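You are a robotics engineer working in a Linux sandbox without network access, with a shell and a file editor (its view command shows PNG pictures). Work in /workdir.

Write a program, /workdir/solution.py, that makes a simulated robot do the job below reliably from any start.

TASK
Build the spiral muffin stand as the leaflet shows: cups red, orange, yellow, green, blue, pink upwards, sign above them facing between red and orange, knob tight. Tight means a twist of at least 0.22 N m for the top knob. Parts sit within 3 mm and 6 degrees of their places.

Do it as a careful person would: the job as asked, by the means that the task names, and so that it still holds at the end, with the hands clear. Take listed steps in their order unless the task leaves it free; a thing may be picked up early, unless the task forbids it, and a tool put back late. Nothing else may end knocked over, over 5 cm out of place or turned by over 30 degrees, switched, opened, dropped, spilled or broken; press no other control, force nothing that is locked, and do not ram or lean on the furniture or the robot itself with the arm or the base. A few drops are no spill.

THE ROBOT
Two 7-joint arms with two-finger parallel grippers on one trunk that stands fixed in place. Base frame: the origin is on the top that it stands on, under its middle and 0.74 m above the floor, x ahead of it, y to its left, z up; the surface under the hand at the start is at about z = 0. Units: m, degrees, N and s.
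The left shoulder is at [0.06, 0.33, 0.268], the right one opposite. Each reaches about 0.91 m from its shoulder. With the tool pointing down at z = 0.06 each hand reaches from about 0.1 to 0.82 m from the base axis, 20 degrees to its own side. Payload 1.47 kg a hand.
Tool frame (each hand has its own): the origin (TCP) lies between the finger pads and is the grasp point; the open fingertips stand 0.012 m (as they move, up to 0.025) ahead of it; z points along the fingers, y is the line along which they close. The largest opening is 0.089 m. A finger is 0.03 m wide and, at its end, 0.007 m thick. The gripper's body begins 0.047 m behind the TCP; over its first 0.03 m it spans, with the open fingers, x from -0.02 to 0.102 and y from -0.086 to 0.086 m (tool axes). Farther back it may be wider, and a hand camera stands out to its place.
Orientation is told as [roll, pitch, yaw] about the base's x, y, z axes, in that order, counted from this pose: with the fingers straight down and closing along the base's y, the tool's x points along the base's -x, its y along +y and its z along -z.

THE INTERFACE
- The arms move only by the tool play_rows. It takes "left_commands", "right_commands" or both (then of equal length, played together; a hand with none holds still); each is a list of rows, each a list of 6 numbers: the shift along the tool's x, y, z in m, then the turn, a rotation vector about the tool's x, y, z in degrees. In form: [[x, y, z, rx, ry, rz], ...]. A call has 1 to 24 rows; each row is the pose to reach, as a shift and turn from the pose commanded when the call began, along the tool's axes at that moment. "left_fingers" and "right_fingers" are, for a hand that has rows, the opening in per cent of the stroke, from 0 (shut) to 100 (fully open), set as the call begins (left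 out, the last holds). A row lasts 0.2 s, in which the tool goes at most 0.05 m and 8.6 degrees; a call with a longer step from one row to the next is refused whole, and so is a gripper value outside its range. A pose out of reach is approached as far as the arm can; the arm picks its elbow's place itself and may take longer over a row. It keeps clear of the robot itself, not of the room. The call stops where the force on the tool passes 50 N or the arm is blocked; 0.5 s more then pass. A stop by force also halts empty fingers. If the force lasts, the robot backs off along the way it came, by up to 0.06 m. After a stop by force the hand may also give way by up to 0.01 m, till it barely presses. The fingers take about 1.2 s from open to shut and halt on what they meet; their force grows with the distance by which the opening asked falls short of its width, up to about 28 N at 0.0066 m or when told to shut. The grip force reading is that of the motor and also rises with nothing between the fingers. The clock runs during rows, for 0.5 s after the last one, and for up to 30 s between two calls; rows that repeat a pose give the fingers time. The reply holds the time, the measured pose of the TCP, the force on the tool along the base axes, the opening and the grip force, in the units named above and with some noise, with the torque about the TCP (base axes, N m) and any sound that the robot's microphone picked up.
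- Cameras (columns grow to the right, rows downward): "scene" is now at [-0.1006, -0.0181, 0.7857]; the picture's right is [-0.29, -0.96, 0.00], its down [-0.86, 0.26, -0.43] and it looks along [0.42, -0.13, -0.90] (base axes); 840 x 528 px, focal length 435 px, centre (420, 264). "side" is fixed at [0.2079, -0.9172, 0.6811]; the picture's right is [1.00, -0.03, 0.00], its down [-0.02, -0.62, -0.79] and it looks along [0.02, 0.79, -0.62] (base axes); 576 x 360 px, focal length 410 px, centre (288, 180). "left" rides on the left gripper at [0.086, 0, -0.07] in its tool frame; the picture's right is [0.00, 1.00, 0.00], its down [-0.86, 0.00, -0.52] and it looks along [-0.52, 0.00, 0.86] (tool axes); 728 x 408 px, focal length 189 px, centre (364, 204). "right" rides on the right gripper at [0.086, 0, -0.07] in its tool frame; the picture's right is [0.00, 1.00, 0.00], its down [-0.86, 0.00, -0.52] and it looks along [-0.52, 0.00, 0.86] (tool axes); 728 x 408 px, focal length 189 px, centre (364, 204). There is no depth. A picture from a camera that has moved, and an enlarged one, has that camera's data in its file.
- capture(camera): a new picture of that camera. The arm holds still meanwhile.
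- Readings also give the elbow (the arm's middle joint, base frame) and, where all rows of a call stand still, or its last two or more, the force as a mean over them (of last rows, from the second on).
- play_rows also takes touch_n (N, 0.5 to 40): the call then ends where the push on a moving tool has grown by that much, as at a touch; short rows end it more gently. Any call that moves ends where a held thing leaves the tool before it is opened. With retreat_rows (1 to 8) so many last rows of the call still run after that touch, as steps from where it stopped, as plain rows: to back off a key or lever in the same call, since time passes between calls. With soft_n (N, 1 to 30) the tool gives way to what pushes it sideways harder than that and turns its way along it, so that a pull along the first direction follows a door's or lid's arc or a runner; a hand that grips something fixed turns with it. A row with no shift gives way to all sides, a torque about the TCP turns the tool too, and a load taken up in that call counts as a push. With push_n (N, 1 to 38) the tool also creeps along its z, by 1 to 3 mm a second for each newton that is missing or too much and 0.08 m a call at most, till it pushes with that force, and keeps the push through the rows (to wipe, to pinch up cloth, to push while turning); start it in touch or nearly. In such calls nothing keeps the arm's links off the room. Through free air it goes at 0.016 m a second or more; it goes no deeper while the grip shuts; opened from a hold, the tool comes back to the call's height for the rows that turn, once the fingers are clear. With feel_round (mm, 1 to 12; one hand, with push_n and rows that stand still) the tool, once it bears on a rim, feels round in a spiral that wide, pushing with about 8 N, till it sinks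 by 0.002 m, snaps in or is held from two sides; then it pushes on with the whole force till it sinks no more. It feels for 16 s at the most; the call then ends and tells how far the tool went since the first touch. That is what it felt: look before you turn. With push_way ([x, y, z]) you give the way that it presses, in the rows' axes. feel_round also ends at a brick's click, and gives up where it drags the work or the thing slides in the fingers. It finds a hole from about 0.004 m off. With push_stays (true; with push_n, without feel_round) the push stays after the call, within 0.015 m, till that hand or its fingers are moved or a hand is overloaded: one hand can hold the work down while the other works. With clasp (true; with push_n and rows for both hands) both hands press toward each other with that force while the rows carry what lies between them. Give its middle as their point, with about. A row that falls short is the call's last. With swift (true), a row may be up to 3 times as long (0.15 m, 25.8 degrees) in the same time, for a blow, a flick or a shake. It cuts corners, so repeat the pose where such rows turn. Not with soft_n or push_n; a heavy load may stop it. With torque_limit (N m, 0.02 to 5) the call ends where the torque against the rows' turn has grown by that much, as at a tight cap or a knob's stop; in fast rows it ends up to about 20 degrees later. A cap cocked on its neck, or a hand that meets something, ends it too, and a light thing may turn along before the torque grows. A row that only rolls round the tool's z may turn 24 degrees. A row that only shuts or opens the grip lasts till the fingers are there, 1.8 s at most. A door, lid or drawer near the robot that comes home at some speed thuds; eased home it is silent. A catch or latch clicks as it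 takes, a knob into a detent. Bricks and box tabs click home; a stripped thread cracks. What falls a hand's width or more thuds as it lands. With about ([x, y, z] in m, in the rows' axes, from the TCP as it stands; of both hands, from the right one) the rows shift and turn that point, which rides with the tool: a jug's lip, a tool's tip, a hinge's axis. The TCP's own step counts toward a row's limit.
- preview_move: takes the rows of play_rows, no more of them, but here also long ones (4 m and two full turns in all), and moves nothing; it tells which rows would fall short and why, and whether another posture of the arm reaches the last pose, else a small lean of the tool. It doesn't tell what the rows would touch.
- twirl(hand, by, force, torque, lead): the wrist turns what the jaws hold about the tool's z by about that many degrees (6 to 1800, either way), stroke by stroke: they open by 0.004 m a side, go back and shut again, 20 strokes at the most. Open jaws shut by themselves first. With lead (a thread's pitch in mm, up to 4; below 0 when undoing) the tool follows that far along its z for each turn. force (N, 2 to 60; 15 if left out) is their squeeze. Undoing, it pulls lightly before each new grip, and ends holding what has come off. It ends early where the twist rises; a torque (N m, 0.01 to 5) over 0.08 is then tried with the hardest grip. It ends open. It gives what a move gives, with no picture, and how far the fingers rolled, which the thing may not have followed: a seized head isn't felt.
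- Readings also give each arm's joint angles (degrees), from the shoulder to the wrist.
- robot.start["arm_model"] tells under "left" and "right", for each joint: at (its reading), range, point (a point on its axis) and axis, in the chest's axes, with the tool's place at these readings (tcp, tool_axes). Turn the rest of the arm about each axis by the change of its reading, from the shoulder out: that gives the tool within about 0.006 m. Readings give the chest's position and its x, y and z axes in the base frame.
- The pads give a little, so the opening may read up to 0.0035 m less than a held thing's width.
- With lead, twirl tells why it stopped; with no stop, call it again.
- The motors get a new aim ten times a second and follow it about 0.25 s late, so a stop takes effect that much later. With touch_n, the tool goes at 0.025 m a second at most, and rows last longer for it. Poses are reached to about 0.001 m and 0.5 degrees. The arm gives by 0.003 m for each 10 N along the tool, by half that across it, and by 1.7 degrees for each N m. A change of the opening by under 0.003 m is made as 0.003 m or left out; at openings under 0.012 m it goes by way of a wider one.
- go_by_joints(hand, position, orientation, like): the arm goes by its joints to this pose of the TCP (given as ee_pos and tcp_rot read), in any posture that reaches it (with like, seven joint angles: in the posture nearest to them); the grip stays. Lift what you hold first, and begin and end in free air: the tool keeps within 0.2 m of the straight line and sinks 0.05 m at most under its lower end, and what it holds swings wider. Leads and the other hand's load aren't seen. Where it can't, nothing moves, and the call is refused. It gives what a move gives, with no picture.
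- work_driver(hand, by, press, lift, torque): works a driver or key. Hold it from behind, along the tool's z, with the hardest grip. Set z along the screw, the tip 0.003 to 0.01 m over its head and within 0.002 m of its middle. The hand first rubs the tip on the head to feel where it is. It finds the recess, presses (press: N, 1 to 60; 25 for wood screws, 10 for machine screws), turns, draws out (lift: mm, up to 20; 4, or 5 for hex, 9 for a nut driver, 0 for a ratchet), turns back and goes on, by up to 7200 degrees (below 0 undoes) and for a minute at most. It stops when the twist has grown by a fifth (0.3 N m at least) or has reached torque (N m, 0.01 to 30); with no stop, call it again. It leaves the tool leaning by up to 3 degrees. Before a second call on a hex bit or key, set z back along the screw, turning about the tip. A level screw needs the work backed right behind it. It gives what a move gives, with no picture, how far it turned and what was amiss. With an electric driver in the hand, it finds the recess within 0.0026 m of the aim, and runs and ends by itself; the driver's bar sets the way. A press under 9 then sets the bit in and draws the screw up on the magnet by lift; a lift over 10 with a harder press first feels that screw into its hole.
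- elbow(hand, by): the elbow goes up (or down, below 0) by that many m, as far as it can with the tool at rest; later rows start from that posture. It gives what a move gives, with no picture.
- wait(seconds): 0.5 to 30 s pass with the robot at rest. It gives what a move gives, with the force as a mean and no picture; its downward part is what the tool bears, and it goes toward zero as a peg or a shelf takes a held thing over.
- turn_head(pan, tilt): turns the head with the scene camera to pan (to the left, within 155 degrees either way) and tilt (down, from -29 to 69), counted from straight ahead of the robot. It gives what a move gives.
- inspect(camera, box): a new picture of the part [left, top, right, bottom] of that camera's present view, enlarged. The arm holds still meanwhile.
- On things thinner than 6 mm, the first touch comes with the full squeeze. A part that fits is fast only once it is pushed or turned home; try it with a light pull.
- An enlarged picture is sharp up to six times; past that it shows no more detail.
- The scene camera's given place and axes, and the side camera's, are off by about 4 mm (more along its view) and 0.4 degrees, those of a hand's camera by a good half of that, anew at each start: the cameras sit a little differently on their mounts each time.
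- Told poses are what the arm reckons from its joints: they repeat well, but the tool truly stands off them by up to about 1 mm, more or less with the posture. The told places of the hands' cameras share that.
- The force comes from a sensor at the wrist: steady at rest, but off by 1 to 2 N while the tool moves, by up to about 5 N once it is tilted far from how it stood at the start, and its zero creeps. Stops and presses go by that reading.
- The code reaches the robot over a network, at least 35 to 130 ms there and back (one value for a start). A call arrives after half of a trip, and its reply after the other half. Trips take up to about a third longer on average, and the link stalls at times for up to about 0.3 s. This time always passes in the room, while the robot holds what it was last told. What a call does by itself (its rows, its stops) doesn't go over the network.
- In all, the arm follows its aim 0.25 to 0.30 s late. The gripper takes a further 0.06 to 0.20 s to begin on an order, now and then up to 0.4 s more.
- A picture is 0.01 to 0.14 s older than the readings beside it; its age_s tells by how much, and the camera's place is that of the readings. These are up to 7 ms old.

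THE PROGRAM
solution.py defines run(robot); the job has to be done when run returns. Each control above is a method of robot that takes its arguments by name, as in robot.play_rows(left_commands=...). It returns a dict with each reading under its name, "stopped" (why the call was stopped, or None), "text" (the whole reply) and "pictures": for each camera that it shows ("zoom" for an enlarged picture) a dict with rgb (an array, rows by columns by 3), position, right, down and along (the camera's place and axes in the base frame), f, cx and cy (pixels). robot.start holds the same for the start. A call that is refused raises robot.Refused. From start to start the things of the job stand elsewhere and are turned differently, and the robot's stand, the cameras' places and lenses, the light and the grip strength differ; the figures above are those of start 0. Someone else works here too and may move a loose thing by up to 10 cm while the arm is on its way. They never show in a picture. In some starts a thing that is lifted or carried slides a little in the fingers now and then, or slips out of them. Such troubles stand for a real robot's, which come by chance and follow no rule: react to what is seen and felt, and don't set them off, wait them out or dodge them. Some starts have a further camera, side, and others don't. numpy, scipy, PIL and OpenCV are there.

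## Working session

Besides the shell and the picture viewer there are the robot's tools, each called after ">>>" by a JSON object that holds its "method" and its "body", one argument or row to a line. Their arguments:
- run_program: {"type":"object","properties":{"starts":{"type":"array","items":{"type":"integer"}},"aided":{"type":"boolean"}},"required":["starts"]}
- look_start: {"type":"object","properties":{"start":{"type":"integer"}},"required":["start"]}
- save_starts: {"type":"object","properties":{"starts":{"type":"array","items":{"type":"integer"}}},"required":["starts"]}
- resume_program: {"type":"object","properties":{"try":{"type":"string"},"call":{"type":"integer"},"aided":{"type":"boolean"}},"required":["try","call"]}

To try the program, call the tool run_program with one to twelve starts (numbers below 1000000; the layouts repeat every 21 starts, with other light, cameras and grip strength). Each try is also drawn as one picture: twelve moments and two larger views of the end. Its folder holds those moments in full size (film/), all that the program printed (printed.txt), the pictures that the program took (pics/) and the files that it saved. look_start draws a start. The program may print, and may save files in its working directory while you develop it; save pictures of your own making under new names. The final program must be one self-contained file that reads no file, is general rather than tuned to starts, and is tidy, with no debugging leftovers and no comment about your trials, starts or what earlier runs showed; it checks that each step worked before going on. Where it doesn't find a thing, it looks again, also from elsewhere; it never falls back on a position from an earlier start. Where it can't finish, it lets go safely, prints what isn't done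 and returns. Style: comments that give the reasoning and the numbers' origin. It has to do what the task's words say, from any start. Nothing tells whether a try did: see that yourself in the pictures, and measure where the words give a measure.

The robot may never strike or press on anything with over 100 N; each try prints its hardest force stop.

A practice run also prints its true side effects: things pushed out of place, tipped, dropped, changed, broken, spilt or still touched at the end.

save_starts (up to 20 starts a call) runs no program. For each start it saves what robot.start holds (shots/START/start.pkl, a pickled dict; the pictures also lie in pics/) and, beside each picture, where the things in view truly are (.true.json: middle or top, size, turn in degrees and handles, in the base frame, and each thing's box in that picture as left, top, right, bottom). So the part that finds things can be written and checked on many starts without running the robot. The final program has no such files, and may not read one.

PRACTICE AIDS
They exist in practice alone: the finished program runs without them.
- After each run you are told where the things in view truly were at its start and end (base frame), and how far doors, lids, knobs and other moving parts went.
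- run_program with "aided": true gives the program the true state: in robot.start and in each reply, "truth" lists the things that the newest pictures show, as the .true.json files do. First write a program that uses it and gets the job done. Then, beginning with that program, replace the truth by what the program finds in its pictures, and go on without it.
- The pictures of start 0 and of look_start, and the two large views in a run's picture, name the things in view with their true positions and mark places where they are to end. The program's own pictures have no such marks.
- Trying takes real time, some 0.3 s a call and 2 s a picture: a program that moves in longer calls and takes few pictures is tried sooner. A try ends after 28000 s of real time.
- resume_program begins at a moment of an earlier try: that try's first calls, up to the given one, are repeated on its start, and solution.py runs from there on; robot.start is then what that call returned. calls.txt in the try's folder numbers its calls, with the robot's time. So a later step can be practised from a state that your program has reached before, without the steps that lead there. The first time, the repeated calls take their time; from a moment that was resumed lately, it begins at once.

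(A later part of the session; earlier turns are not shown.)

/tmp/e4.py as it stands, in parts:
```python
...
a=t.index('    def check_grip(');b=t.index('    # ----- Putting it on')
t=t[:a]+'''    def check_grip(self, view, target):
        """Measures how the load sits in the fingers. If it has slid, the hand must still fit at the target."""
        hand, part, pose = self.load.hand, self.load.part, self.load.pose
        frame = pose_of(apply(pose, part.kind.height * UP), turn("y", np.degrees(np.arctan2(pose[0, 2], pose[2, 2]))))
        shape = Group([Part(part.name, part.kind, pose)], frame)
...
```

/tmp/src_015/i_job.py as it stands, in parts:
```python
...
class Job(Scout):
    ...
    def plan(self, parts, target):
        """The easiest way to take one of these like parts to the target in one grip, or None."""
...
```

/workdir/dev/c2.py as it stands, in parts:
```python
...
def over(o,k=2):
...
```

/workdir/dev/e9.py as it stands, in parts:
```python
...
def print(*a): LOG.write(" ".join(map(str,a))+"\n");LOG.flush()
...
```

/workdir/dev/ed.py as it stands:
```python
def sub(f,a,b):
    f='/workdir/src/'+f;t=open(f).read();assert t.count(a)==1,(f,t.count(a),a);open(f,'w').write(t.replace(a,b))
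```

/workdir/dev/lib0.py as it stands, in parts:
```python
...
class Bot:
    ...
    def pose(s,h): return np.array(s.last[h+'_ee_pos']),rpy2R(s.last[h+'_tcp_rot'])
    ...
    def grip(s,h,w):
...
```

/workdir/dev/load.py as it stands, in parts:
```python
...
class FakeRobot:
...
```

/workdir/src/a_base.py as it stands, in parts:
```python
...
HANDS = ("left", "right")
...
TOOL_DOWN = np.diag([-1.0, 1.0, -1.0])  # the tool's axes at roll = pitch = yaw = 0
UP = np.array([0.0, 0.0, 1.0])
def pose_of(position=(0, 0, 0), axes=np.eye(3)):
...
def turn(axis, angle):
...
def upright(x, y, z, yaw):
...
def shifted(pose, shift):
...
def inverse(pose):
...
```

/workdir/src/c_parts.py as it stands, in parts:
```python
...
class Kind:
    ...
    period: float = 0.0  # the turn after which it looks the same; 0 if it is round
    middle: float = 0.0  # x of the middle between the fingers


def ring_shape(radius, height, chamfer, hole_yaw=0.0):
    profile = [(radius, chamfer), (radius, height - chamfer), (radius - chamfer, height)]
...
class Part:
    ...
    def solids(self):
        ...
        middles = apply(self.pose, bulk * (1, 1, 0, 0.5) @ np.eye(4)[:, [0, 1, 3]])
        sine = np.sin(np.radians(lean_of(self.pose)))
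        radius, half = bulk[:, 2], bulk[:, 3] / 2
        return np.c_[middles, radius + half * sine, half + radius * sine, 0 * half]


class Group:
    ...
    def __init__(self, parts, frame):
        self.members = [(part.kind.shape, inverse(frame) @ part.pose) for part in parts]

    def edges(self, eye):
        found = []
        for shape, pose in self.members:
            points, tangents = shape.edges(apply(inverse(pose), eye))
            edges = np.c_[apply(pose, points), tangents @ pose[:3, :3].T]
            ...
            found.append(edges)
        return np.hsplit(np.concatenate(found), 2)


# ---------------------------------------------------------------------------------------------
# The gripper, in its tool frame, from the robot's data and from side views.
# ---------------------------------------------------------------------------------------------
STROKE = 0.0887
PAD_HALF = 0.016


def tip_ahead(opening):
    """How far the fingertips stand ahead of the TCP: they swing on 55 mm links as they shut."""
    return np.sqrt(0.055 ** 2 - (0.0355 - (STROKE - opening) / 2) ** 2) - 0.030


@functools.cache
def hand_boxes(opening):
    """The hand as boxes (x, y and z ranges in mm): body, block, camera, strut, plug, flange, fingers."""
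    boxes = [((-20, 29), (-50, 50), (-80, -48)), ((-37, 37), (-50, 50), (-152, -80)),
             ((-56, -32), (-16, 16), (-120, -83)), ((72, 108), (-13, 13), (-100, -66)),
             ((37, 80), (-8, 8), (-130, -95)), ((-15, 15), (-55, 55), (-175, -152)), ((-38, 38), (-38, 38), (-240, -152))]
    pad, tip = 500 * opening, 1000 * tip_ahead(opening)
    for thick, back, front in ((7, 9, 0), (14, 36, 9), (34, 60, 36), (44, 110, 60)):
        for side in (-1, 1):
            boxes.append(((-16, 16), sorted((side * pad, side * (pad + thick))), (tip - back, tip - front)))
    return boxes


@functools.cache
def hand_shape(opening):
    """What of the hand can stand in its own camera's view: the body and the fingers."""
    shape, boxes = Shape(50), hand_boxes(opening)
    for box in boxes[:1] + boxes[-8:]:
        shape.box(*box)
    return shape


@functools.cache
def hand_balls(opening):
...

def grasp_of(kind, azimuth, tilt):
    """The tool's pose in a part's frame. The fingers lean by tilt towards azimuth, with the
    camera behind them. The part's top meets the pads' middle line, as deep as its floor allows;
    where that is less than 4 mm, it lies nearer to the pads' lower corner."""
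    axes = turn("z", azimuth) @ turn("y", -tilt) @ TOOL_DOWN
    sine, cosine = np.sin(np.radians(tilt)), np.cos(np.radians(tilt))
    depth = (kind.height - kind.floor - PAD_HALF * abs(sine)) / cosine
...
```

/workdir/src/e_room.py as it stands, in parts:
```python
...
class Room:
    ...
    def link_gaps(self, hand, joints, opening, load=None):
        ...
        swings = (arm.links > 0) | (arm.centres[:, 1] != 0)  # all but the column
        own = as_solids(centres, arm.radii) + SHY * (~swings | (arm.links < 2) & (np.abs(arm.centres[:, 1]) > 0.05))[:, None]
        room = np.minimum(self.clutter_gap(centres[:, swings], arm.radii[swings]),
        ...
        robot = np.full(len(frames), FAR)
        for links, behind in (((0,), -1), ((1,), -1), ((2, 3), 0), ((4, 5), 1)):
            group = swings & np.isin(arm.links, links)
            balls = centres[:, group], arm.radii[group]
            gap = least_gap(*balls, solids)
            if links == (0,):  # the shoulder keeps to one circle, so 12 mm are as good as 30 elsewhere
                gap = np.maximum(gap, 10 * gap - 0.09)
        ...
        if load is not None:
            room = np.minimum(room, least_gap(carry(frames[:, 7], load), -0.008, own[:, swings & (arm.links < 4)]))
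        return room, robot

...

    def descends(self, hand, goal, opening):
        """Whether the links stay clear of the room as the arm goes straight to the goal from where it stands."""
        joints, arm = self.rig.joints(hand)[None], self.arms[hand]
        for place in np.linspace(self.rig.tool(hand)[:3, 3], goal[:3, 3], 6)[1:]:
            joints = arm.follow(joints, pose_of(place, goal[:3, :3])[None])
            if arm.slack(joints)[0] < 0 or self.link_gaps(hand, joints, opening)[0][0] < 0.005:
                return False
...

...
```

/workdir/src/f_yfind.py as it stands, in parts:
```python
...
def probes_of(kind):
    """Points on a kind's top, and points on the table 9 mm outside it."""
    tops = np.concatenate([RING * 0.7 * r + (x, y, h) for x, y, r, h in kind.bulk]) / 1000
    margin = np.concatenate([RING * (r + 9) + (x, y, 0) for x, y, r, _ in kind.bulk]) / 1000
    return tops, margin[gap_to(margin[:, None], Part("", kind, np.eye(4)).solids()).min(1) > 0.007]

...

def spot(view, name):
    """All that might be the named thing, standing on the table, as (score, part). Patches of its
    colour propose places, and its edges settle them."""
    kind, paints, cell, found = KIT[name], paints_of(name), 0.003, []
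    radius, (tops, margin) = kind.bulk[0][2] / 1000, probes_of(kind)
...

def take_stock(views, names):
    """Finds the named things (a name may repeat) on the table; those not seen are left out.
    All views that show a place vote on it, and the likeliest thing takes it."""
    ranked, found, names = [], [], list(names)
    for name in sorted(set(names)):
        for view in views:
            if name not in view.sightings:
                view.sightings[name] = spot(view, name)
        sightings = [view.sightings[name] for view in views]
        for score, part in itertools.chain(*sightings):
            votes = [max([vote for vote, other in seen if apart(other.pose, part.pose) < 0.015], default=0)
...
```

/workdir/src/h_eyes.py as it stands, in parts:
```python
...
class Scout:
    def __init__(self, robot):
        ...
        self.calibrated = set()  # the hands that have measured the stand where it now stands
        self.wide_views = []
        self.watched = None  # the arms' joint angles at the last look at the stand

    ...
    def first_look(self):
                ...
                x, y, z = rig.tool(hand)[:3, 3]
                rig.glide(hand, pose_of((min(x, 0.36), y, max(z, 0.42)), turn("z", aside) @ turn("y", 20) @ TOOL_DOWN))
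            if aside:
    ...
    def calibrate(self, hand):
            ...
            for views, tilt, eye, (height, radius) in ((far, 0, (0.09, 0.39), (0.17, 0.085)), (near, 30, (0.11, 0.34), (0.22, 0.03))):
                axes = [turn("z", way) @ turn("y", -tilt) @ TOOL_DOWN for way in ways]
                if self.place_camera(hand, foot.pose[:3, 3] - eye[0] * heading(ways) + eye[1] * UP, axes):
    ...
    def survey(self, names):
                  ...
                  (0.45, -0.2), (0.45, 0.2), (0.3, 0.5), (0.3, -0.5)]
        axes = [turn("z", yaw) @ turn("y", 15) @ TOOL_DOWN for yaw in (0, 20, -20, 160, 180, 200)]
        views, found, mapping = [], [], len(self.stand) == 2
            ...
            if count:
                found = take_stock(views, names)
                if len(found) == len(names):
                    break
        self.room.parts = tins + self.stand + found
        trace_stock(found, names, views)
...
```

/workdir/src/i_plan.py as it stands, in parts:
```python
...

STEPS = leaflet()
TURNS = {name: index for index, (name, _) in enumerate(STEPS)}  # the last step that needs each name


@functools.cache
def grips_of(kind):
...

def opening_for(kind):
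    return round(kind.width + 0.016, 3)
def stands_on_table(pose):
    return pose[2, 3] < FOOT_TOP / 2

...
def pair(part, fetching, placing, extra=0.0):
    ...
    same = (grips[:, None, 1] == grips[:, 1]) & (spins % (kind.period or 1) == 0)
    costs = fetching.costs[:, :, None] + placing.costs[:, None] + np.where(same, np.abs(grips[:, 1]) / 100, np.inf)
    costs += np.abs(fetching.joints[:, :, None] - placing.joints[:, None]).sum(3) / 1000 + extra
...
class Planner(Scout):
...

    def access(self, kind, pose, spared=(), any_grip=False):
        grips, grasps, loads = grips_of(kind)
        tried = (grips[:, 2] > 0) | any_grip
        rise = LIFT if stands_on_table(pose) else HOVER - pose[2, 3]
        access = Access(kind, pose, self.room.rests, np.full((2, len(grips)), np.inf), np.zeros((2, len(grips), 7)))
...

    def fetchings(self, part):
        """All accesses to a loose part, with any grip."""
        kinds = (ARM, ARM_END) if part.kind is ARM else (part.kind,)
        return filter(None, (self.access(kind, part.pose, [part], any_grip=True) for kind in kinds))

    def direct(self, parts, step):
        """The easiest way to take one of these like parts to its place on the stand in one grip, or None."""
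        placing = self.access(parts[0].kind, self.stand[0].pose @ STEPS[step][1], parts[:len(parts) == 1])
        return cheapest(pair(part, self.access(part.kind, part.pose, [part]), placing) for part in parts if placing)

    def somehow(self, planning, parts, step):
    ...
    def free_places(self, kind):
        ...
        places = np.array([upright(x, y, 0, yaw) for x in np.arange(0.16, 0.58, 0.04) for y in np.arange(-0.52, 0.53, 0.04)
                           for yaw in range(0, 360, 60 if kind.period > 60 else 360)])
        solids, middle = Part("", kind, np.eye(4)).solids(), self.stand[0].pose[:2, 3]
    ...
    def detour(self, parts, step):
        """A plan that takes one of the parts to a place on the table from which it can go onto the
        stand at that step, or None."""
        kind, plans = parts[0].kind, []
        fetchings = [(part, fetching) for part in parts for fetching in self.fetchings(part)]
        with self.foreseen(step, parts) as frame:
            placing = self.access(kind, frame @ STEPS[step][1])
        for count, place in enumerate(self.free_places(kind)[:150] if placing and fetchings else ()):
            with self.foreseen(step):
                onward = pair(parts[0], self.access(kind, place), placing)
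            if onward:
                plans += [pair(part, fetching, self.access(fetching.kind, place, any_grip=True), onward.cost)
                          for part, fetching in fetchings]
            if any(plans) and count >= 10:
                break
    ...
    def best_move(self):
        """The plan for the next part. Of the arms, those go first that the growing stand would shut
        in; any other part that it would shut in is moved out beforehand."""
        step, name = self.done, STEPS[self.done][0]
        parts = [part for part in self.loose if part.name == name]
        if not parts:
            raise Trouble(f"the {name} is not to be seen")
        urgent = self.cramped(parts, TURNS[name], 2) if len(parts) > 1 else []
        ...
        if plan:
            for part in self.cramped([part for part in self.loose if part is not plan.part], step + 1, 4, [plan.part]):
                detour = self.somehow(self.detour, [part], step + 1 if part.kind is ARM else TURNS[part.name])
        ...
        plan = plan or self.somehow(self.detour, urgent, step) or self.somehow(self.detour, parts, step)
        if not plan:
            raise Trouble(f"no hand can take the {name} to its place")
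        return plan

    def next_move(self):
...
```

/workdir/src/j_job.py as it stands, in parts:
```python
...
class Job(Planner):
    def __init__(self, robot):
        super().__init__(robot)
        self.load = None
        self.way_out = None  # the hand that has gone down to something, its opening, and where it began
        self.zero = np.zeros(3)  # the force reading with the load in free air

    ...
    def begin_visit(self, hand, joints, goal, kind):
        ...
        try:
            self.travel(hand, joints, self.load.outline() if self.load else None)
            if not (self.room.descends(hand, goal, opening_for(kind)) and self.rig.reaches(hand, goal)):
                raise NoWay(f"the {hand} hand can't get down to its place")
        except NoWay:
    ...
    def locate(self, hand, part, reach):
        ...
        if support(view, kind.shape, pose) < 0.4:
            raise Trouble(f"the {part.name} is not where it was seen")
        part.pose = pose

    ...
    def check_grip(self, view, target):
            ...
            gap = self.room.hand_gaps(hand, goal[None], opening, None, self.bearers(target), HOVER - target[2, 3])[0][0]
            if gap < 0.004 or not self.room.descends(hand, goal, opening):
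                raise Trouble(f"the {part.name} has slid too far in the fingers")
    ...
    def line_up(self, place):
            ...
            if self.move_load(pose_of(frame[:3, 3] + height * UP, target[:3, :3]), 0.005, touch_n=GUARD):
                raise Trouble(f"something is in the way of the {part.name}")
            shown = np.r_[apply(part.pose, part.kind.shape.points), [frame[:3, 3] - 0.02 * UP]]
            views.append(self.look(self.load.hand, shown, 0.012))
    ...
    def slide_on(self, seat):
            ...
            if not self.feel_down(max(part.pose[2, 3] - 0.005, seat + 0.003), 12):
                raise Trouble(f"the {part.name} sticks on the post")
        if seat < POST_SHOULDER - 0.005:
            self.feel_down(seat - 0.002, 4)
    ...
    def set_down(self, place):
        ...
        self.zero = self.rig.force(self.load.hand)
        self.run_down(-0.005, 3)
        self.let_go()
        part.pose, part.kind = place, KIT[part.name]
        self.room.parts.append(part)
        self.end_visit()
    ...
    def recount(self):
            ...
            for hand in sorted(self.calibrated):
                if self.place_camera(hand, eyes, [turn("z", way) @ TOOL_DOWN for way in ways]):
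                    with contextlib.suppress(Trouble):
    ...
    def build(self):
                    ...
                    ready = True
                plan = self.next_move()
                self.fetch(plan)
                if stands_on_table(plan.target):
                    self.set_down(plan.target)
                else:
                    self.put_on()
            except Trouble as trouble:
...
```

View /tmp/a.png

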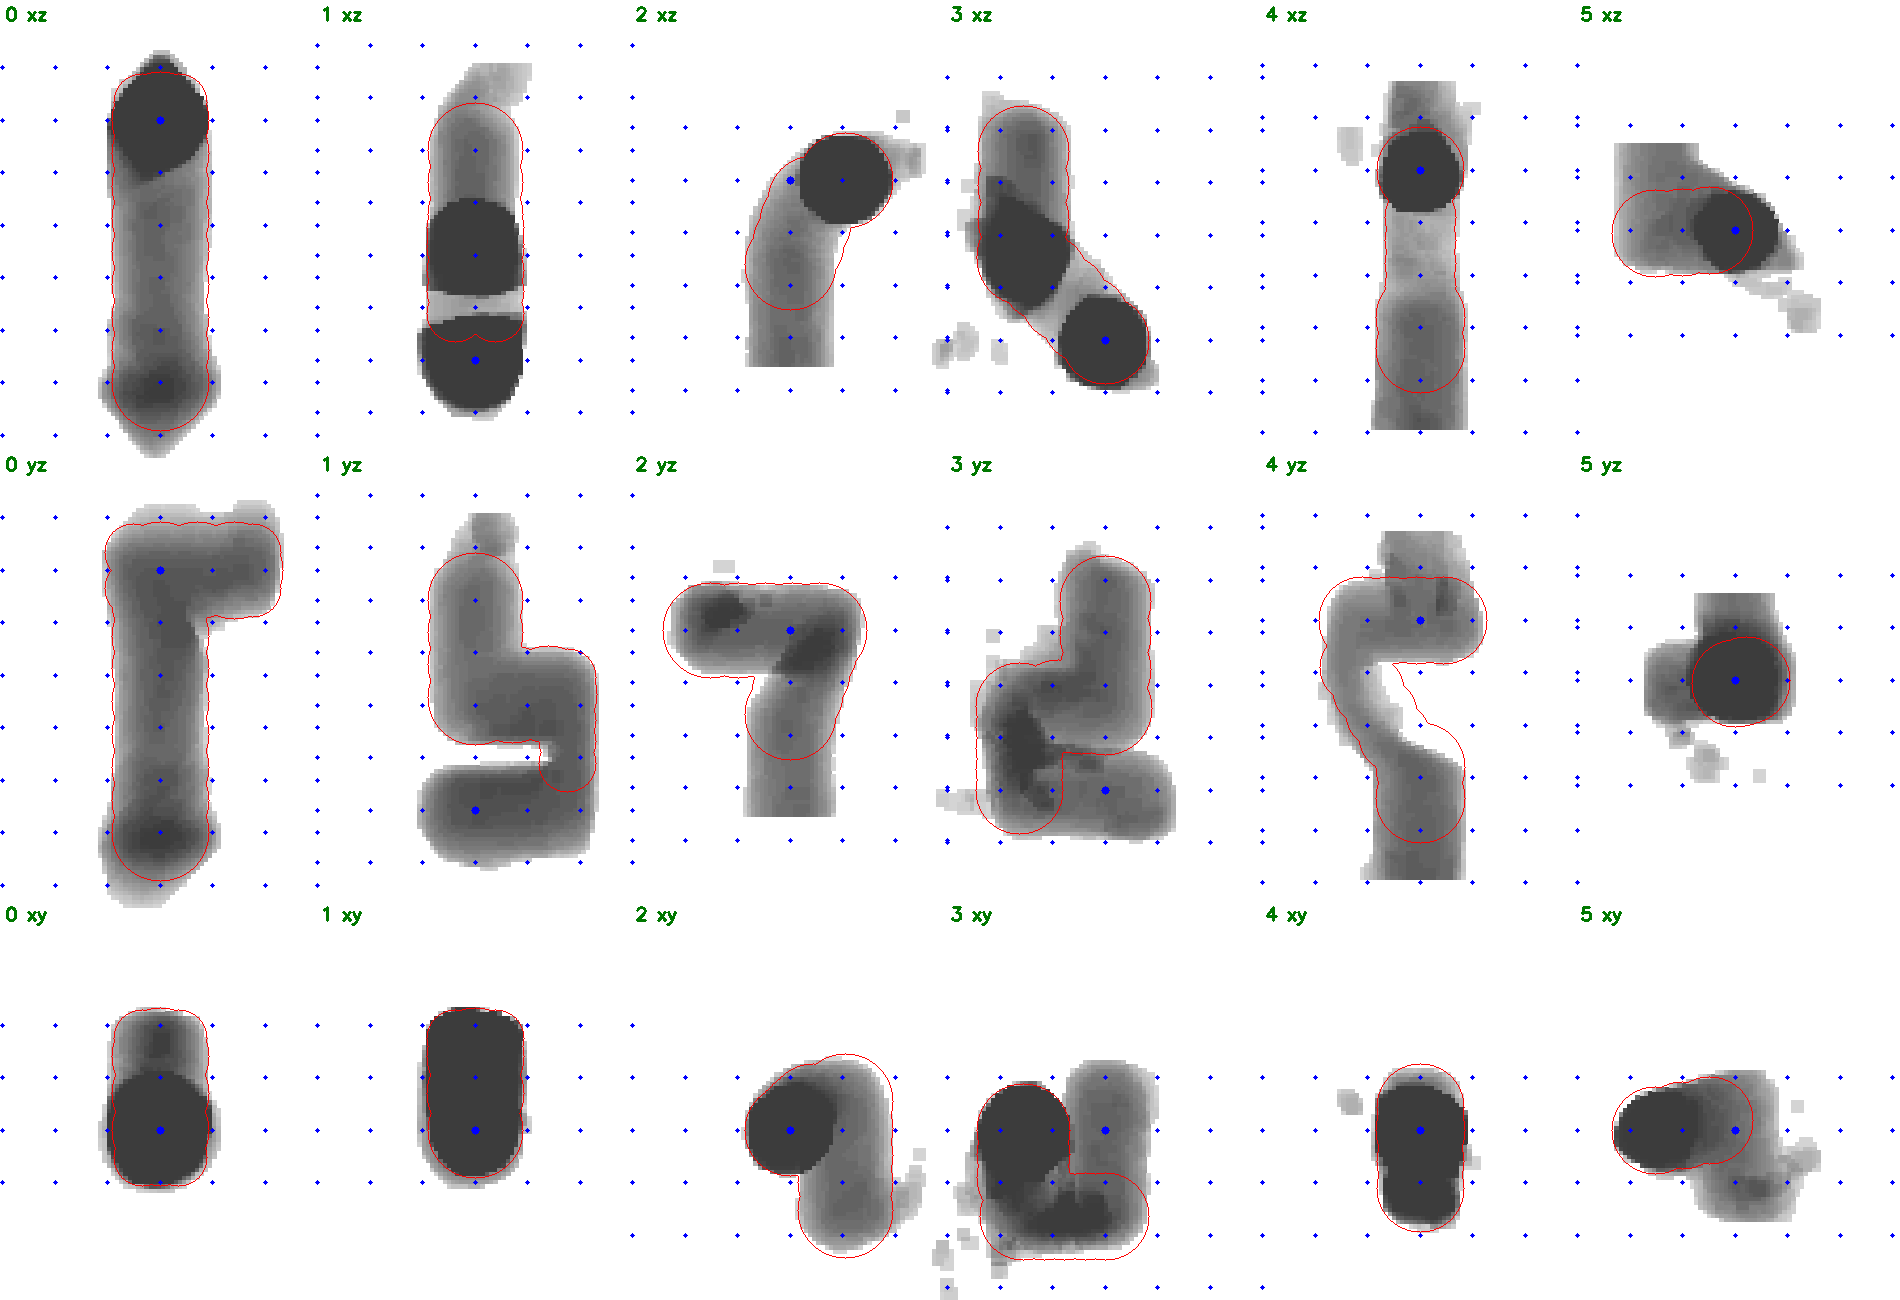

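```bash
cd /workdir; cat > /tmp/e.py <<'EOF'
exec(open('/workdir/dev/ed.py').read())
sub('e_room.py','least_gap(carry(frames[:, 7], load), -0.008, own[:, swings & (arm.links < 4)])','least_gap(carry(frames[:, 7], load), 0.0, links[:, swings & (arm.links < 4)])')
sub('e_room.py','''        own = as_solids(centres, arm.radii) + SHY * (~swings''','''        links = as_solids(centres, arm.radii)
        own = links + SHY * (~swings''')
sub('e_room.py','''        for links, behind in (((0,), -1), ((1,), -1), ((2, 3), 0), ((4, 5), 1)):
            group = swings & np.isin(arm.links, links)''','''        for numbers, behind in (((0,), -1), ((1,), -1), ((2, 3), 0), ((4, 5), 1)):
            group = swings & np.isin(arm.links, numbers)''')
sub('e_room.py','if links == (0,):','if numbers == (0,):')
sub('e_room.py','def descends(self, hand, goal, opening):','def descends(self, hand, goal, opening, load=None):')
sub('e_room.py','"""Whether the links stay clear of the room as','"""Whether the links stay clear of the room and the load as')
sub('e_room.py','goal[:3, 3], 6)[1:]','goal[:3, 3], 11)[1:]')
sub('e_room.py','self.link_gaps(hand, joints, opening)[0][0] < 0.005','self.link_gaps(hand, joints, opening, load)[0][0] < 0.005')
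sub('j_job.py','''        try:
            self.travel(hand, joints, self.load.outline() if self.load else None)
            if not (self.room.descends(hand, goal, opening_for(kind)) and''','''        load = self.load.outline() if self.load else None
        try:
            self.travel(hand, joints, load)
            if not (self.room.descends(hand, goal, opening_for(kind), load) and''')
sub('j_job.py','not self.room.descends(hand, goal, opening):','not self.room.descends(hand, goal, opening, self.load.outline()):')
sub('j_job.py','''                raise Trouble(f"something is in the way of the {part.name}")
''','''                self.room.barred[self.load.hand].append(target @ inverse(self.load.pose))
                raise Trouble(f"something is in the way of the {part.name}")
''')
sub('j_job.py','''                raise Trouble(f"the {part.name} sticks on the post")
''','''                self.room.barred[self.load.hand].append(shifted(self.rig.tool(self.load.hand), (seat - part.pose[2, 3]) * UP))
                raise Trouble(f"the {part.name} sticks on the post")
''')
sub('i_plan.py','''        if not plan:
            raise Trouble(f"no hand can take''','''        if not plan:
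            for poses in self.room.barred.values():
                poses.clear()  # what failed once is better than nothing
            raise Trouble(f"no hand can take''')
EOF
python /tmp/e.py; cat > dev/off.py <<'EOF'
exec(open('/workdir/dev/load.py').read())
def trace(*a): pass
def offline(run,call,cls=None):
    folder='/workdir/runs/'+run;D=pickle.load(open(folder+'/state%03d.pkl'%call,'rb'));J=(cls or Job)(FakeRobot(pickle.load(open(folder+'/start.pkl','rb'))));K={**KIT,'post':POST}
    J.rig.state.update(D['state']);J.rig.mounts=D['mounts'];J.room.rests=D['rests'];J.calibrated=D['calibrated'];J.room.set_clutter(D['heights'])
    J.room.parts=[Part(d[0],K[d[0]] if len(d)<4 or d[3]<0 else LIES[K[d[0]]][d[3]],d[1]) for d in D['parts']];J.stand=[p for i,p in sorted((d[2],p) for d,p in zip(D['parts'],J.room.parts) if d[2]>=0)]
    return J
def show(p): return '%s %s cost %.1f part (%.0f %.0f y%.0f) -> (%.0f %.0f %.0f y%.0f l%.0f) tool z %s'%(p.part.name,p.hand,p.cost,*p.part.pose[:2,3]*1000,yaw_of(p.part.pose),*p.target[:3,3]*1000,yaw_of(p.target),lean_of(p.target),p.grasp[:3,2].round(2))
EOF
ls runs/027_start1/state* runs/027_start29/state* | tr '\n' ' '; cat > /tmp/t.py <<'EOF'
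exec(open('/workdir/dev/off.py').read())
J=offline('027_start1',442);t0=time.time();p=J.next_move();print(show(p),p.place_joints.round(),time.time()-t0)
J=offline('027_start29',738)
print([(p.name,p.pose[:2,3].round(3)) for p in J.loose],J.stand[0].pose[:2,3],yaw_of(J.stand[0].pose))
try: p=J.next_move();print(show(p))
except Trouble as e: print(e)
part=[p for p in J.loose if p.kind is THIN][0];J.choose_rests()
for tilt in (0,15,-15,30,-30,38,-45,-55):
    G=np.array([part.pose@grasp_of(THIN,a,tilt) for a in range(0,360,15)])
    for h in HANDS:
        room,robot=J.room.hand_gaps(h,G,.046,None,[part],LIFT);c=J.room.visits(h,G,LIFT,.046,None,[part])[0]
        print(tilt,h,' '.join('%3d%s'%(min(a,b)*1000,'*' if np.isfinite(x) else 'r' if b<a else ' ') for a,b,x in zip(room,robot,c)))
EOF
python /tmp/t.py
```

```text
runs/027_start1/state092.pkl runs/027_start1/state142.pkl runs/027_start1/state195.pkl runs/027_start1/state245.pkl runs/027_start1/state298.pkl runs/027_start1/state344.pkl runs/027_start1/state392.pkl runs/027_start1/state442.pkl runs/027_start1/state491.pkl runs/027_start1/state544.pkl runs/027_start1/state627.pkl runs/027_start1/state691.pkl runs/027_start29/state067.pkl runs/027_start29/state111.pkl runs/027_start29/state158.pkl runs/027_start29/state202.pkl runs/027_start29/state259.pkl runs/027_start29/state306.pkl runs/027_start29/state356.pkl runs/027_start29/state408.pkl runs/027_start29/state445.pkl runs/027_start29/state487.pkl runs/027_start29/state528.pkl runs/027_start29/state566.pkl runs/027_start29/state612.pkl runs/027_start29/state660.pkl runs/027_start29/state705.pkl runs/027_start29/state738.pkl runs/027_start29/state750.pkl runs/027_start29/state762.pkl runs/027_start29/state774.pkl runs/027_start29/state786.pkl arm left cost 2.0 part (479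 162 y-121) -> (207 257 170 y151 l0) tool z [ 0.31 -0.53 -0.79] [ 21. -43.  26. 134. -12. 110. -54.] 6.576685905456543
[('knob', array([ 0.461, -0.137])), ('thin collar', array([ 0.183, -0.134]))] [ 0.291097   -0.10080751] -29.953648477630836
no hand can take the thin collar to its place
0 left -35  -39  -42  -45  -47  -48  -47  -44  -41  -37  -34  -30  -33  -37  -40  -44  -46  -48  -47  -46  -43  -39  -36  -32 
0 right -35  -39  -42  -45  -47  -48  -47  -44  -41  -37  -34  -30  -33  -37  -40  -44  -46  -48  -47  -46  -43  -39  -36  -32 
15 left -29  -27  -23  -20  -26  -33  -40  -48  -56  -63  -61  -53  -59  -64  -58  -50  -42  -35  -28  -22  -22  -27  -29  -29 
15 right -29  -27  -23  -20  -26  -33  -40  -48  -56  -63  -61  -53  -59  -64  -58  -50  -42  -35  -28  -22  -22  -27  -29  -29 
-15 left -60  -65  -57  -49  -41  -33  -26  -20  -18  -20  -28  -35  -30  -22  -18  -18  -30  -32  -39  -47  -55  -64  -62  -54 
-15 right -60  -65  -57  -49  -41  -33  -26  -20  -18  -20  -28  -35  -30  -22  -18  -18  -30  -32  -39  -47  -55  -64  -62  -54 
30 left   0   -4r -26r -42r -44r -27r -16  -23  -31  -38  -44  -40  -42  -44  -36  -41  -42  -42  -40  -28  -26  -20  -10    0 
30 right   0   -1   -3   -5   -8  -12  -16  -23  -31  -38  -44  -40  -42  -44  -36  -41  -42  -42  -40  -28  -26  -20  -10    0 
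-30 left -40  -44  -36  -42  -43  -44  -41  -29  -26  -26  -34  -43  -36  -28  -26r -42r -44r -27r -18  -23  -29  -36  -44  -39 
-30 right -40  -44  -36  -42  -43  -44  -41  -29  -26  -26  -34  -43  -36  -28  -21  -13  -15  -17  -18  -23  -29  -36  -44  -39 
38 left   7* -13r -43r -63r -66r -35r  -8  -15  -22  -36  -60  -48  -42  -47  -36  -50  -57  -58  -48  -29  -31  -20   -5    3 
38 right   7   13    8    5    2   -2   -8  -15  -22  -36  -60  -48  -42  -47  -36  -50  -57  -58  -48  -29  -31  -20   -5    3 
-45 left -38  -37  -46  -47  -60  -61  -45  -30  -30  -17  -15  -15  -15  -14  -46r -63r -59r -29r -11  -13  -15  -35  -46  -38 
-45 right -38  -37  -46  -47  -60  -61  -45  -30  -30  -17  -15  -15  -15  -14  -14  -13  -11  -10  -11  -13  -15  -35  -46  -38 
-55 left -36  -41  -42  -35  -45  -45  -33  -26  -19  -25r -14r   9    9*   8  -22r -35r -50r -24r  -9  -14  -19  -26  -34  -43 
-55 right -36  -41  -42  -35  -45  -45  -33  -26  -19  -25r -14r   9*   9    8    6    3    0   -4   -9  -14  -19  -26  -34  -43 
```

```bash
cd /workdir; cat > /tmp/e.py <<'EOF'
exec(open('/workdir/dev/ed.py').read())
sub('c_parts.py','''    middle: float = 0.0  # x of the middle between the fingers
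''','''    middle: float = 0.0  # x of the middle between the fingers
    fallen: "Part" = None  # for a kind that has fallen over: the upright kind, as it lies in this frame
    tipped: np.ndarray = None  # and this frame's pose on the table from which it drops back
''')
sub('c_parts.py','''        sine = np.sin(np.radians(lean_of(self.pose)))
        radius, half = bulk[:, 2], bulk[:, 3] / 2
        return np.c_[middles, radius + half * sine, half + radius * sine, 0 * half]
''','''        radius, half, cosine, sine = bulk[:, 2], bulk[:, 3] / 2, abs(self.pose[2, 2]), np.hypot(*self.pose[:2, 2])
        return np.c_[middles, np.minimum(radius + half * sine, np.hypot(radius, half)), half * cosine + radius * sine, 0 * half]
''')
sub('c_parts.py','''        self.members = [(part.kind.shape, inverse(frame) @ part.pose) for part in parts]
''','''        self.members = [(part.kind.shape, inverse(frame) @ part.pose) for part in parts]
        self.points = np.concatenate([apply(pose, shape.points) for shape, pose in self.members])

    def hides(self, points, eye):
        return np.any([shape.hides(apply(inverse(pose), points), apply(inverse(pose), eye)) for shape, pose in self.members], 0)
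''')
sub('c_parts.py','''        return np.hsplit(np.concatenate(found), 2)
''','''        return np.hsplit(np.concatenate(found), 2)


def fallen_kind(kind, lean, roll, spin=0.0):
    """A kind as it lies after a fall: spun about its own axis, then leaning by lean about y. Held
    along y, rolled back by roll and let go on the table, it drops upright or onto its side."""
    def grounded(shape, pose):
        return shifted(pose, -apply(pose, shape.points)[:, 2].min() * UP)

    axes = turn("y", -lean) @ turn("z", spin)
    part = Part("", kind, grounded(kind.shape, pose_of(-axes[:, 2] * kind.height / 2, axes)))
    shape, bulk = Group([part], np.eye(4)), [(x, y, r, z + half) for x, y, z, r, half, _ in 1000 * part.solids()]
    return Kind(shape, bulk, shape.points[:, 2].max(), kind.width, period=0 if lean == 180 else 360,
                fallen=part, tipped=grounded(shape, pose_of(axes=turn("y", roll))))


# The ways in which each kind can lie, from its shape. The wrist allows a roll of 100 degrees at
# most, so what lies upside down comes upright by way of its side.
FALLS = {ARM: [(90, 60, 88.7), (90, 60, -88.7), (188, 100)], CUP: [(80, 55), (180, 100)],
         KNOB: [(90, 80), (70, 60), (180, 90)], THICK: [(90, 55)], THIN: [(90, 55)]}
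FALLEN = {kind: [fallen_kind(kind, *fall) for fall in falls] for kind, falls in FALLS.items()}
''')
sub('c_parts.py','''PAD_HALF = 0.016
''','''PAD_HALF = 0.016
TILTS = (-62, 38)  # the hand leans so far over the table: any further, and its block or its camera would touch
''')
sub('c_parts.py','''def grasp_of(kind, azimuth, tilt):''','''def tool_axes(azimuth, tilt):
    """The fingers lean by tilt towards azimuth, with the camera behind them."""
    return turn("z", azimuth) @ turn("y", -tilt) @ TOOL_DOWN


def grasp_of(kind, azimuth, tilt):''')
sub('c_parts.py','''    """The tool's pose in a part's frame. The fingers lean by tilt towards azimuth, with the
    camera behind them. The part's top meets the pads' middle line, as deep as its floor allows;
    where that is less than 4 mm, it lies nearer to the pads' lower corner."""
    axes = turn("z", azimuth) @ turn("y", -tilt) @ TOOL_DOWN
''','''    """The tool's pose in a part's frame. The part's top meets the pads' middle line, as deep as
    its floor allows; where that is less than 4 mm, it lies nearer to the pads' lower corner."""
    axes = tool_axes(azimuth, tilt)
''')
open('/workdir/src/c_parts.py','a').write('''

@functools.cache
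def fallen_grasp_of(kind, azimuth, tilt):
    """The same for a fallen kind, or None. The pads cover as much as they can of its top 8 mm, yet
    stay 2 mm off the table, also once it is rolled, and 2.5 mm off an arm's bar on their way down."""
    axes, points = tool_axes(azimuth, tilt), kind.shape.points
    band = apply(kind.fallen.pose, np.outer(kind.fallen.kind.height - np.linspace(0, 0.008, 5), UP))
    offsets = np.mgrid[-18:19, :1, :20].reshape(3, -1).T / 1000
    tips = band.mean(0) + offsets @ axes.T

    def depths(points):
        local = (points - tips[:, None]) @ axes
        return np.minimum(PAD_HALF - np.abs(local[..., 0]), -local[..., 2])

    corners = tips[:, None] + PAD_HALF * np.outer((-1, 1), axes[:, 0])
    clear = np.minimum(corners[..., 2], apply(kind.tipped, corners)[..., 2]).min(1) > 0.002
    beside = points[np.abs(np.abs(points[:, 1]) - kind.width / 2 - 0.012) < 0.01]
    for below in np.arange(0, 0.03, 0.003):
        clear &= (depths(beside - below * UP) < -0.0025).all(1)
    cover = clear * depths(band).clip(0, 0.005).mean(1) - 0.01 * np.linalg.norm(offsets, axis=1)
    return pose_of(tips[cover.argmax()] - tip_ahead(kind.width) * axes[:, 2], axes) if cover.max() > 0.0025 else None
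''')

sub('f_yfind.py','''    """Points on a kind's top, and points on the table 9 mm outside it."""
    tops = np.concatenate([RING * 0.7 * r + (x, y, h) for x, y, r, h in kind.bulk]) / 1000
''','''    """Points on a kind's top, or inside a fallen one, and points on the table 9 mm outside it."""
    tops = np.concatenate([RING * 0.7 * r + (x, y, h) for x, y, r, h in kind.bulk]) / 1000
    if kind.fallen:
        tops = apply(kind.fallen.pose, probes_of(kind.fallen.kind)[0] * (1, 1, 0.6))
''')
sub('f_yfind.py','''def spot(view, name):
    """All that might be the named thing, standing on the table, as (score, part). Patches of its
    colour propose places, and its edges settle them."""
    kind, paints, cell, found = KIT[name], paints_of(name), 0.003, []''','''def spot(view, name, kind):
    """All on the table that might be the named thing, as (score, part). Patches of its colour
    propose places, and its edges settle them."""
    paints, cell, found = paints_of(name), 0.003, []''')
sub('f_yfind.py','''def take_stock(views, names):
    """Finds the named things (a name may repeat) on the table; those not seen are left out.
    All views that show a place vote on it, and the likeliest thing takes it."""
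    ranked, found, names = [], [], list(names)
    for name in sorted(set(names)):
        for view in views:
            if name not in view.sightings:
                view.sightings[name] = spot(view, name)
        sightings = [view.sightings[name] for view in views]
''','''def take_stock(views, names, upset=()):
    """Finds the named things (a name may repeat) on the table; those not seen are left out. The
    upset ones may have fallen over. All views that show a place vote on it, and the likeliest
    thing takes it."""
    ranked, found, names = [], [], list(names)
    sought = [(name, KIT[name]) for name in sorted(set(names))]
    sought += [(name, fallen) for name, kind in sought if name in upset for fallen in FALLEN.get(kind, ())]
    for thing in sought:
        for view in views:
            if thing not in view.sightings:
                view.sightings[thing] = spot(view, *thing)
        sightings = [view.sightings[thing] for view in views]
''')
sub('h_eyes.py','''        self.wide_views = []
''','''        self.upset = set()  # the names of parts that may have fallen over
        self.wide_views = []
''')
sub('h_eyes.py','''                found = take_stock(views, names)
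                if len(found) == len(names):
                    break
        self.room.parts = tins''','''                found = take_stock(views, names, self.upset)
                if len(found) == len(names):
                    break
        else:
            self.upset |= {name for name in names if names.count(name) > sum(part.name == name for part in found)}
            found = take_stock(views, names, self.upset)
        self.room.parts = tins''')
sub('h_eyes.py','axes = [turn("z", way) @ turn("y", -tilt) @ TOOL_DOWN for way in ways]','axes = [tool_axes(way, tilt) for way in ways]')
sub('h_eyes.py','turn("z", aside) @ turn("y", 20) @ TOOL_DOWN','tool_axes(aside, -20)')
sub('h_eyes.py','turn("z", yaw) @ turn("y", 15) @ TOOL_DOWN','tool_axes(yaw, -15)')
sub('j_job.py','turn("z", way) @ TOOL_DOWN for way','tool_axes(way, 0) for way')

t=open('/workdir/src/i_plan.py').read();a=t.index('@functools.cache\ndef grips_of');b=t.index('def opening_for')
t=t[:a]+'''ONWARD, PLAIN, STEEP = range(3)  # a grip suits the part's next place, or the table only, or is a last resort


def upright_grips(kind):
    """An arm's bar must not point at the camera, and the sign is held across its face."""
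    azimuths = {ARM: range(-150, 151, 10), ARM_END: (0, 180), SIGN: (90, 270)}.get(kind, range(0, 360, 15))
    tilts = {THICK: ((SLANT,), (0, 20, -20), (-40, -55)), ARM: ((SLANT,), (0, 20), (-20, -40, -55)),
             ARM_END: ((), (0, 10, -10), (30, -30)), CUP: ((0, 20, -20, 30, SLANT), (-SLANT,), (-55,)),
             SIGN: ((0, 15, -15, 30), (-30,), (SLANT, -45, -55)), THIN: ((0,), (15, -15, 30, -30), (SLANT, -55)),
             KNOB: ((0,), (20, -20, SLANT), (-40, -55))}[kind]
    return [((azimuth, tilt, use), grasp_of(kind, azimuth, tilt))
            for use in (ONWARD, PLAIN, STEEP) for tilt in tilts[use] for azimuth in azimuths]


def fallen_grips(kind):
    """The fingers close along the line that it is rolled about; a round one may be rolled any way."""
    grips = []
    for tilt, azimuth in itertools.product(np.linspace(*TILTS, 11), range(0, 360, 180 if kind.period else 15)):
        own = azimuth if kind.period else 180 * (tilt < 0)
        if (grasp := fallen_grasp_of(kind, own, tilt)) is not None:
            grips.append(((azimuth, tilt, ONWARD), upright(0, 0, 0, azimuth - own) @ grasp))
    return grips


@functools.cache
def grips_of(kind):
    """The ways to hold a kind: rows of azimuth, tilt and use; the tool's poses; and the part's
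    outline in the tool's frame."""
    grips, grasps = map(np.array, zip(*(fallen_grips if kind.fallen else upright_grips)(kind)))
    return grips, grasps, np.array([apply(inverse(grasp), kind.shape.points[::8]) for grasp in grasps])


'''+t[b:]
open('/workdir/src/i_plan.py','w').write(t)
sub('i_plan.py','return pose[2, 3] < FOOT_TOP / 2','return pose[2, 3] < FOOT_TOP / 2 or lean_of(pose) > 45')
sub('i_plan.py','''    def access(self, kind, pose, spared=(), any_grip=False):
        grips, grasps, loads = grips_of(kind)
        tried = (grips[:, 2] > 0) | any_grip
''','''    def access(self, kind, pose, spared=(), use=ONWARD):
        grips, grasps, loads = grips_of(kind)
        x, y, z = (pose @ grasps)[:, 2, :3].T  # how far the tool's axes point upwards
        tilts = np.degrees(np.arctan2(-x, -z)).round()
        tried = (grips[:, 2] <= use) & (np.abs(y) < 0.1) & (tilts >= TILTS[0]) & (tilts <= TILTS[1])
''')
sub('i_plan.py','''    def fetchings(self, part):
        """All accesses to a loose part, with any grip."""
        kinds = (ARM, ARM_END) if part.kind is ARM else (part.kind,)
        return filter(None, (self.access(kind, part.pose, [part], any_grip=True) for kind in kinds))

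    def direct(self, parts, step):
        """The easiest way to take one of these like parts to its place on the stand in one grip, or None."""
        placing = self.access(parts[0].kind, self.stand[0].pose @ STEPS[step][1], parts[:len(parts) == 1])
        return cheapest(pair(part, self.access(part.kind, part.pose, [part]), placing) for part in parts if placing)
''','''    def fetchings(self, part, use=PLAIN):
        """All accesses to a loose part."""
        kinds = (ARM, ARM_END) if part.kind is ARM else (part.kind,)
        return list(filter(None, (self.access(kind, part.pose, [part], use) for kind in kinds)))

    def placings(self, kind, step, spared=()):
        """The accesses to where a part goes next: its place on the stand, or room to be set upright."""
        places = self.free_places(kind)[:60] @ kind.tipped if kind.fallen else [self.stand[0].pose @ STEPS[step][1]]
        return list(itertools.islice(filter(None, (self.access(kind, place, spared) for place in places)), 12))

    def direct(self, parts, step):
        """The easiest way to take one of these like parts to its next place in one grip, or None."""
        placings = self.placings(parts[0].kind, step, parts[:len(parts) == 1])
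        fetchings = [(part, self.access(part.kind, part.pose, [part])) for part in parts if placings]
        return cheapest(pair(*fetching, placing) for fetching in fetchings for placing in placings)
''')
sub('i_plan.py','range(0, 360, 60 if kind.period > 60 else 360)','range(0, 360, 60 if kind.period > 60 or kind.fallen else 360)')
sub('i_plan.py','''        """A plan that takes one of the parts to a place on the table from which it can go onto the
        stand at that step, or None."""
        kind, plans = parts[0].kind, []
        fetchings = [(part, fetching) for part in parts for fetching in self.fetchings(part)]
        with self.foreseen(step, parts) as frame:
            placing = self.access(kind, frame @ STEPS[step][1])
        for count, place in enumerate(self.free_places(kind)[:150] if placing and fetchings else ()):
            with self.foreseen(step):
                onward = pair(parts[0], self.access(kind, place), placing)
            if onward:
                plans += [pair(part, fetching, self.access(fetching.kind, place, any_grip=True), onward.cost)
                          for part, fetching in fetchings]
''','''        """A plan that takes one of the parts to a place on the table from which it can go on at
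        that step, or None."""
        kind, plans = parts[0].kind, []
        fetchings = [(part, fetching) for part in parts for fetching in self.fetchings(part, STEEP)]
        with self.foreseen(step, parts):
            placings = self.placings(kind, step)
        for count, place in enumerate(self.free_places(kind)[:150] if placings and fetchings else ()):
            with self.foreseen(step):
                again = self.access(kind, place)
            if onward := cheapest(pair(parts[0], again, placing) for placing in placings):
                plans += [pair(part, fetching, self.access(fetching.kind, place, use=STEEP), onward.cost)
                          for part, fetching in fetchings]
''')
sub('i_plan.py','np.where(same, np.abs(grips[:, 1]) / 100, np.inf)','np.where(same, np.abs(grips[:, 1]) / 100 + (grips[:, 2] == STEEP), np.inf)')
sub('i_plan.py','''        """The plan for the next part. Of the arms, those go first that the growing stand would shut
        in; any other part that it would shut in is moved out beforehand."""
        step, name = self.done, STEPS[self.done][0]
        parts = [part for part in self.loose if part.name == name]
        if not parts:
''','''        """The plan for the next part. What has fallen over is set upright first. Of the arms, those
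        go first that the growing stand would shut in; any other part that it would shut in is moved
        out beforehand."""
        step, name = self.done, STEPS[self.done][0]
        for part in (part for part in self.loose if part.kind.fallen):
            if plan := self.somehow(self.direct, [part], step) or self.somehow(self.detour, [part], step):
                return plan
        standing = [part for part in self.loose if not part.kind.fallen]
        parts = [part for part in standing if part.name == name]
        if all(part.name != name for part in self.loose):
''')
sub('i_plan.py','self.cramped([part for part in self.loose if part is not plan.part]','self.cramped([part for part in standing if part is not plan.part]')
sub('i_plan.py','STEPS = leaflet()\nTURNS = {name: index for index, (name, _) in enumerate(STEPS)}  # the last step that needs each name\n\n\n','STEPS = leaflet()\nTURNS = {name: index for index, (name, _) in enumerate(STEPS)}  # the last step that needs each name\n')
sub('j_job.py','''        self.run_down(-0.005, 3)
        self.let_go()
        part.pose, part.kind = place, KIT[part.name]
''','''        self.run_down(place[2, 3] - 0.005, 3)
        self.let_go()
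        part.pose, part.kind = place, ARM if part.kind is ARM_END else part.kind
''')
sub('j_job.py','''                plan = self.next_move()
                self.fetch(plan)
                if stands_on_table(plan.target):
                    self.set_down(plan.target)
''','''                plan = self.next_move()
                self.fetch(plan)
                if stands_on_table(plan.target):
                    self.set_down(plan.target)
                    ready = not plan.kind.fallen
''')
sub('j_job.py','''                self.load = None
                raise Trouble(f"the {part.name} slipped''','''                self.load = None
                self.upset.add(part.name)
                raise Trouble(f"the {part.name} slipped''')
sub('j_job.py','''            raise Trouble(f"the {part.name} is not where it was seen")
        part.pose = pose''','''            self.upset.add(part.name)
            raise Trouble(f"the {part.name} is not where it was seen")
        part.pose = pose''')
EOF
python /tmp/e.py; cat > /tmp/t.py <<'EOF'
exec(open('/workdir/dev/off.py').read())
im=np.full((1250,1900,3),255,np.uint8);r=0
for k,L in FALLEN.items():
    for f in L:
        t0=time.time();g,G,_=grips_of(f);c=0
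        ends=[]
        for row,T in zip(g,G):
            x,y,z=(f.tipped@T)[2,:3];e=np.degrees(np.arctan2(-x,-z)).round()
            if abs(y)<.1: ends.append((int(row[0]),int(row[1]),int(e)))
            if abs(y)<.1 and -62<=e<=38 and c<12:
                for P in (np.eye(4),f.tipped):
                    o=np.array([80+c*150,110+r*122]);px=lambda Q:(o+1500*apply(P,Q)[:,[0,2]]*(1,-1)).round().astype(int)
                    for u in px(f.shape.points): cv2.circle(im,tuple(u),0,(0,0,0),-1)
                    t=tip_ahead(f.width);cv2.polylines(im,[px(apply(T,[(-.016,0,t-.04),(-.016,0,t),(.016,0,t),(.016,0,t-.04)]))],False,(0,0,255),1)
                    cv2.line(im,tuple(o-(70,0)),tuple(o+(70,0)),(0,150,0));c+=1
        print([n for n in KIT if KIT[n] is k][0],round(lean_of(f.fallen.pose)),len(g),ends,'%.1fs'%(time.time()-t0),(apply(f.fallen.pose,[(85e-3,0,0)])[0]*1000).round(1) if k is ARM else '');r+=1
cv2.imwrite('/tmp/a.png',im)
EOF
python /tmp/t.py
```

```text
arm 90 18 [(180, -62, -2), (180, -52, 8), (0, -42, -102), (0, -32, -92), (180, -32, 28), (0, -22, -82), (180, -22, 38), (0, -12, -72), (180, -12, 48), (0, -2, -62), (180, -2, 58), (0, 8, -52), (180, 8, 68), (0, 18, -42), (180, 18, 78), (0, 28, -32), (180, 28, 88), (180, 38, 98)] 0.5s [13.  85.  16.8]
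arm 90 18 [(180, -62, -2), (180, -52, 8), (0, -42, -102), (0, -32, -92), (180, -32, 28), (0, -22, -82), (180, -22, 38), (0, -12, -72), (180, -12, 48), (0, -2, -62), (180, -2, 58), (0, 8, -52), (180, 8, 68), (0, 18, -42), (180, 18, 78), (0, 28, -32), (180, 28, 88), (180, 38, 98)] 0.4s [ 13.  -85.   16.8]
arm 172 11 [(0, -52, -152), (0, -42, -142), (0, -32, -132), (0, -22, -122), (0, -12, -112), (0, -2, -102), (180, -2, 98), (180, 8, 108), (180, 18, 118), (180, 28, 128), (180, 38, 138)] 0.0s [-86.    0.   16.2]
red cup 80 22 [(0, -62, -117), (180, -62, -7), (0, -52, -107), (180, -52, 3), (0, -42, -97), (180, -42, 13), (0, -32, -87), (180, -32, 23), (0, -22, -77), (180, -22, 33), (0, -12, -67), (180, -12, 43), (0, -2, -57), (180, -2, 53), (0, 8, -47), (180, 8, 63), (0, 18, -37), (180, 18, 73), (0, 28, -27), (180, 28, 83), (0, 38, -17), (180, 38, 93)] 0.0s Traceback (most recent call last):
  File "/tmp/t.py", line 5, in <module>
    t0=time.time();g,G,_=grips_of(f);c=0
                         ~~~~~~~~^^^
  File "/workdir/src/i_plan.py", line 51, in grips_of
    grips, grasps = map(np.array, zip(*(fallen_grips if kind.fallen else upright_grips)(kind)))
    ^^^^^^^^^^^^^
ValueError: not enough values to unpack (expected 2, got 0)
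```

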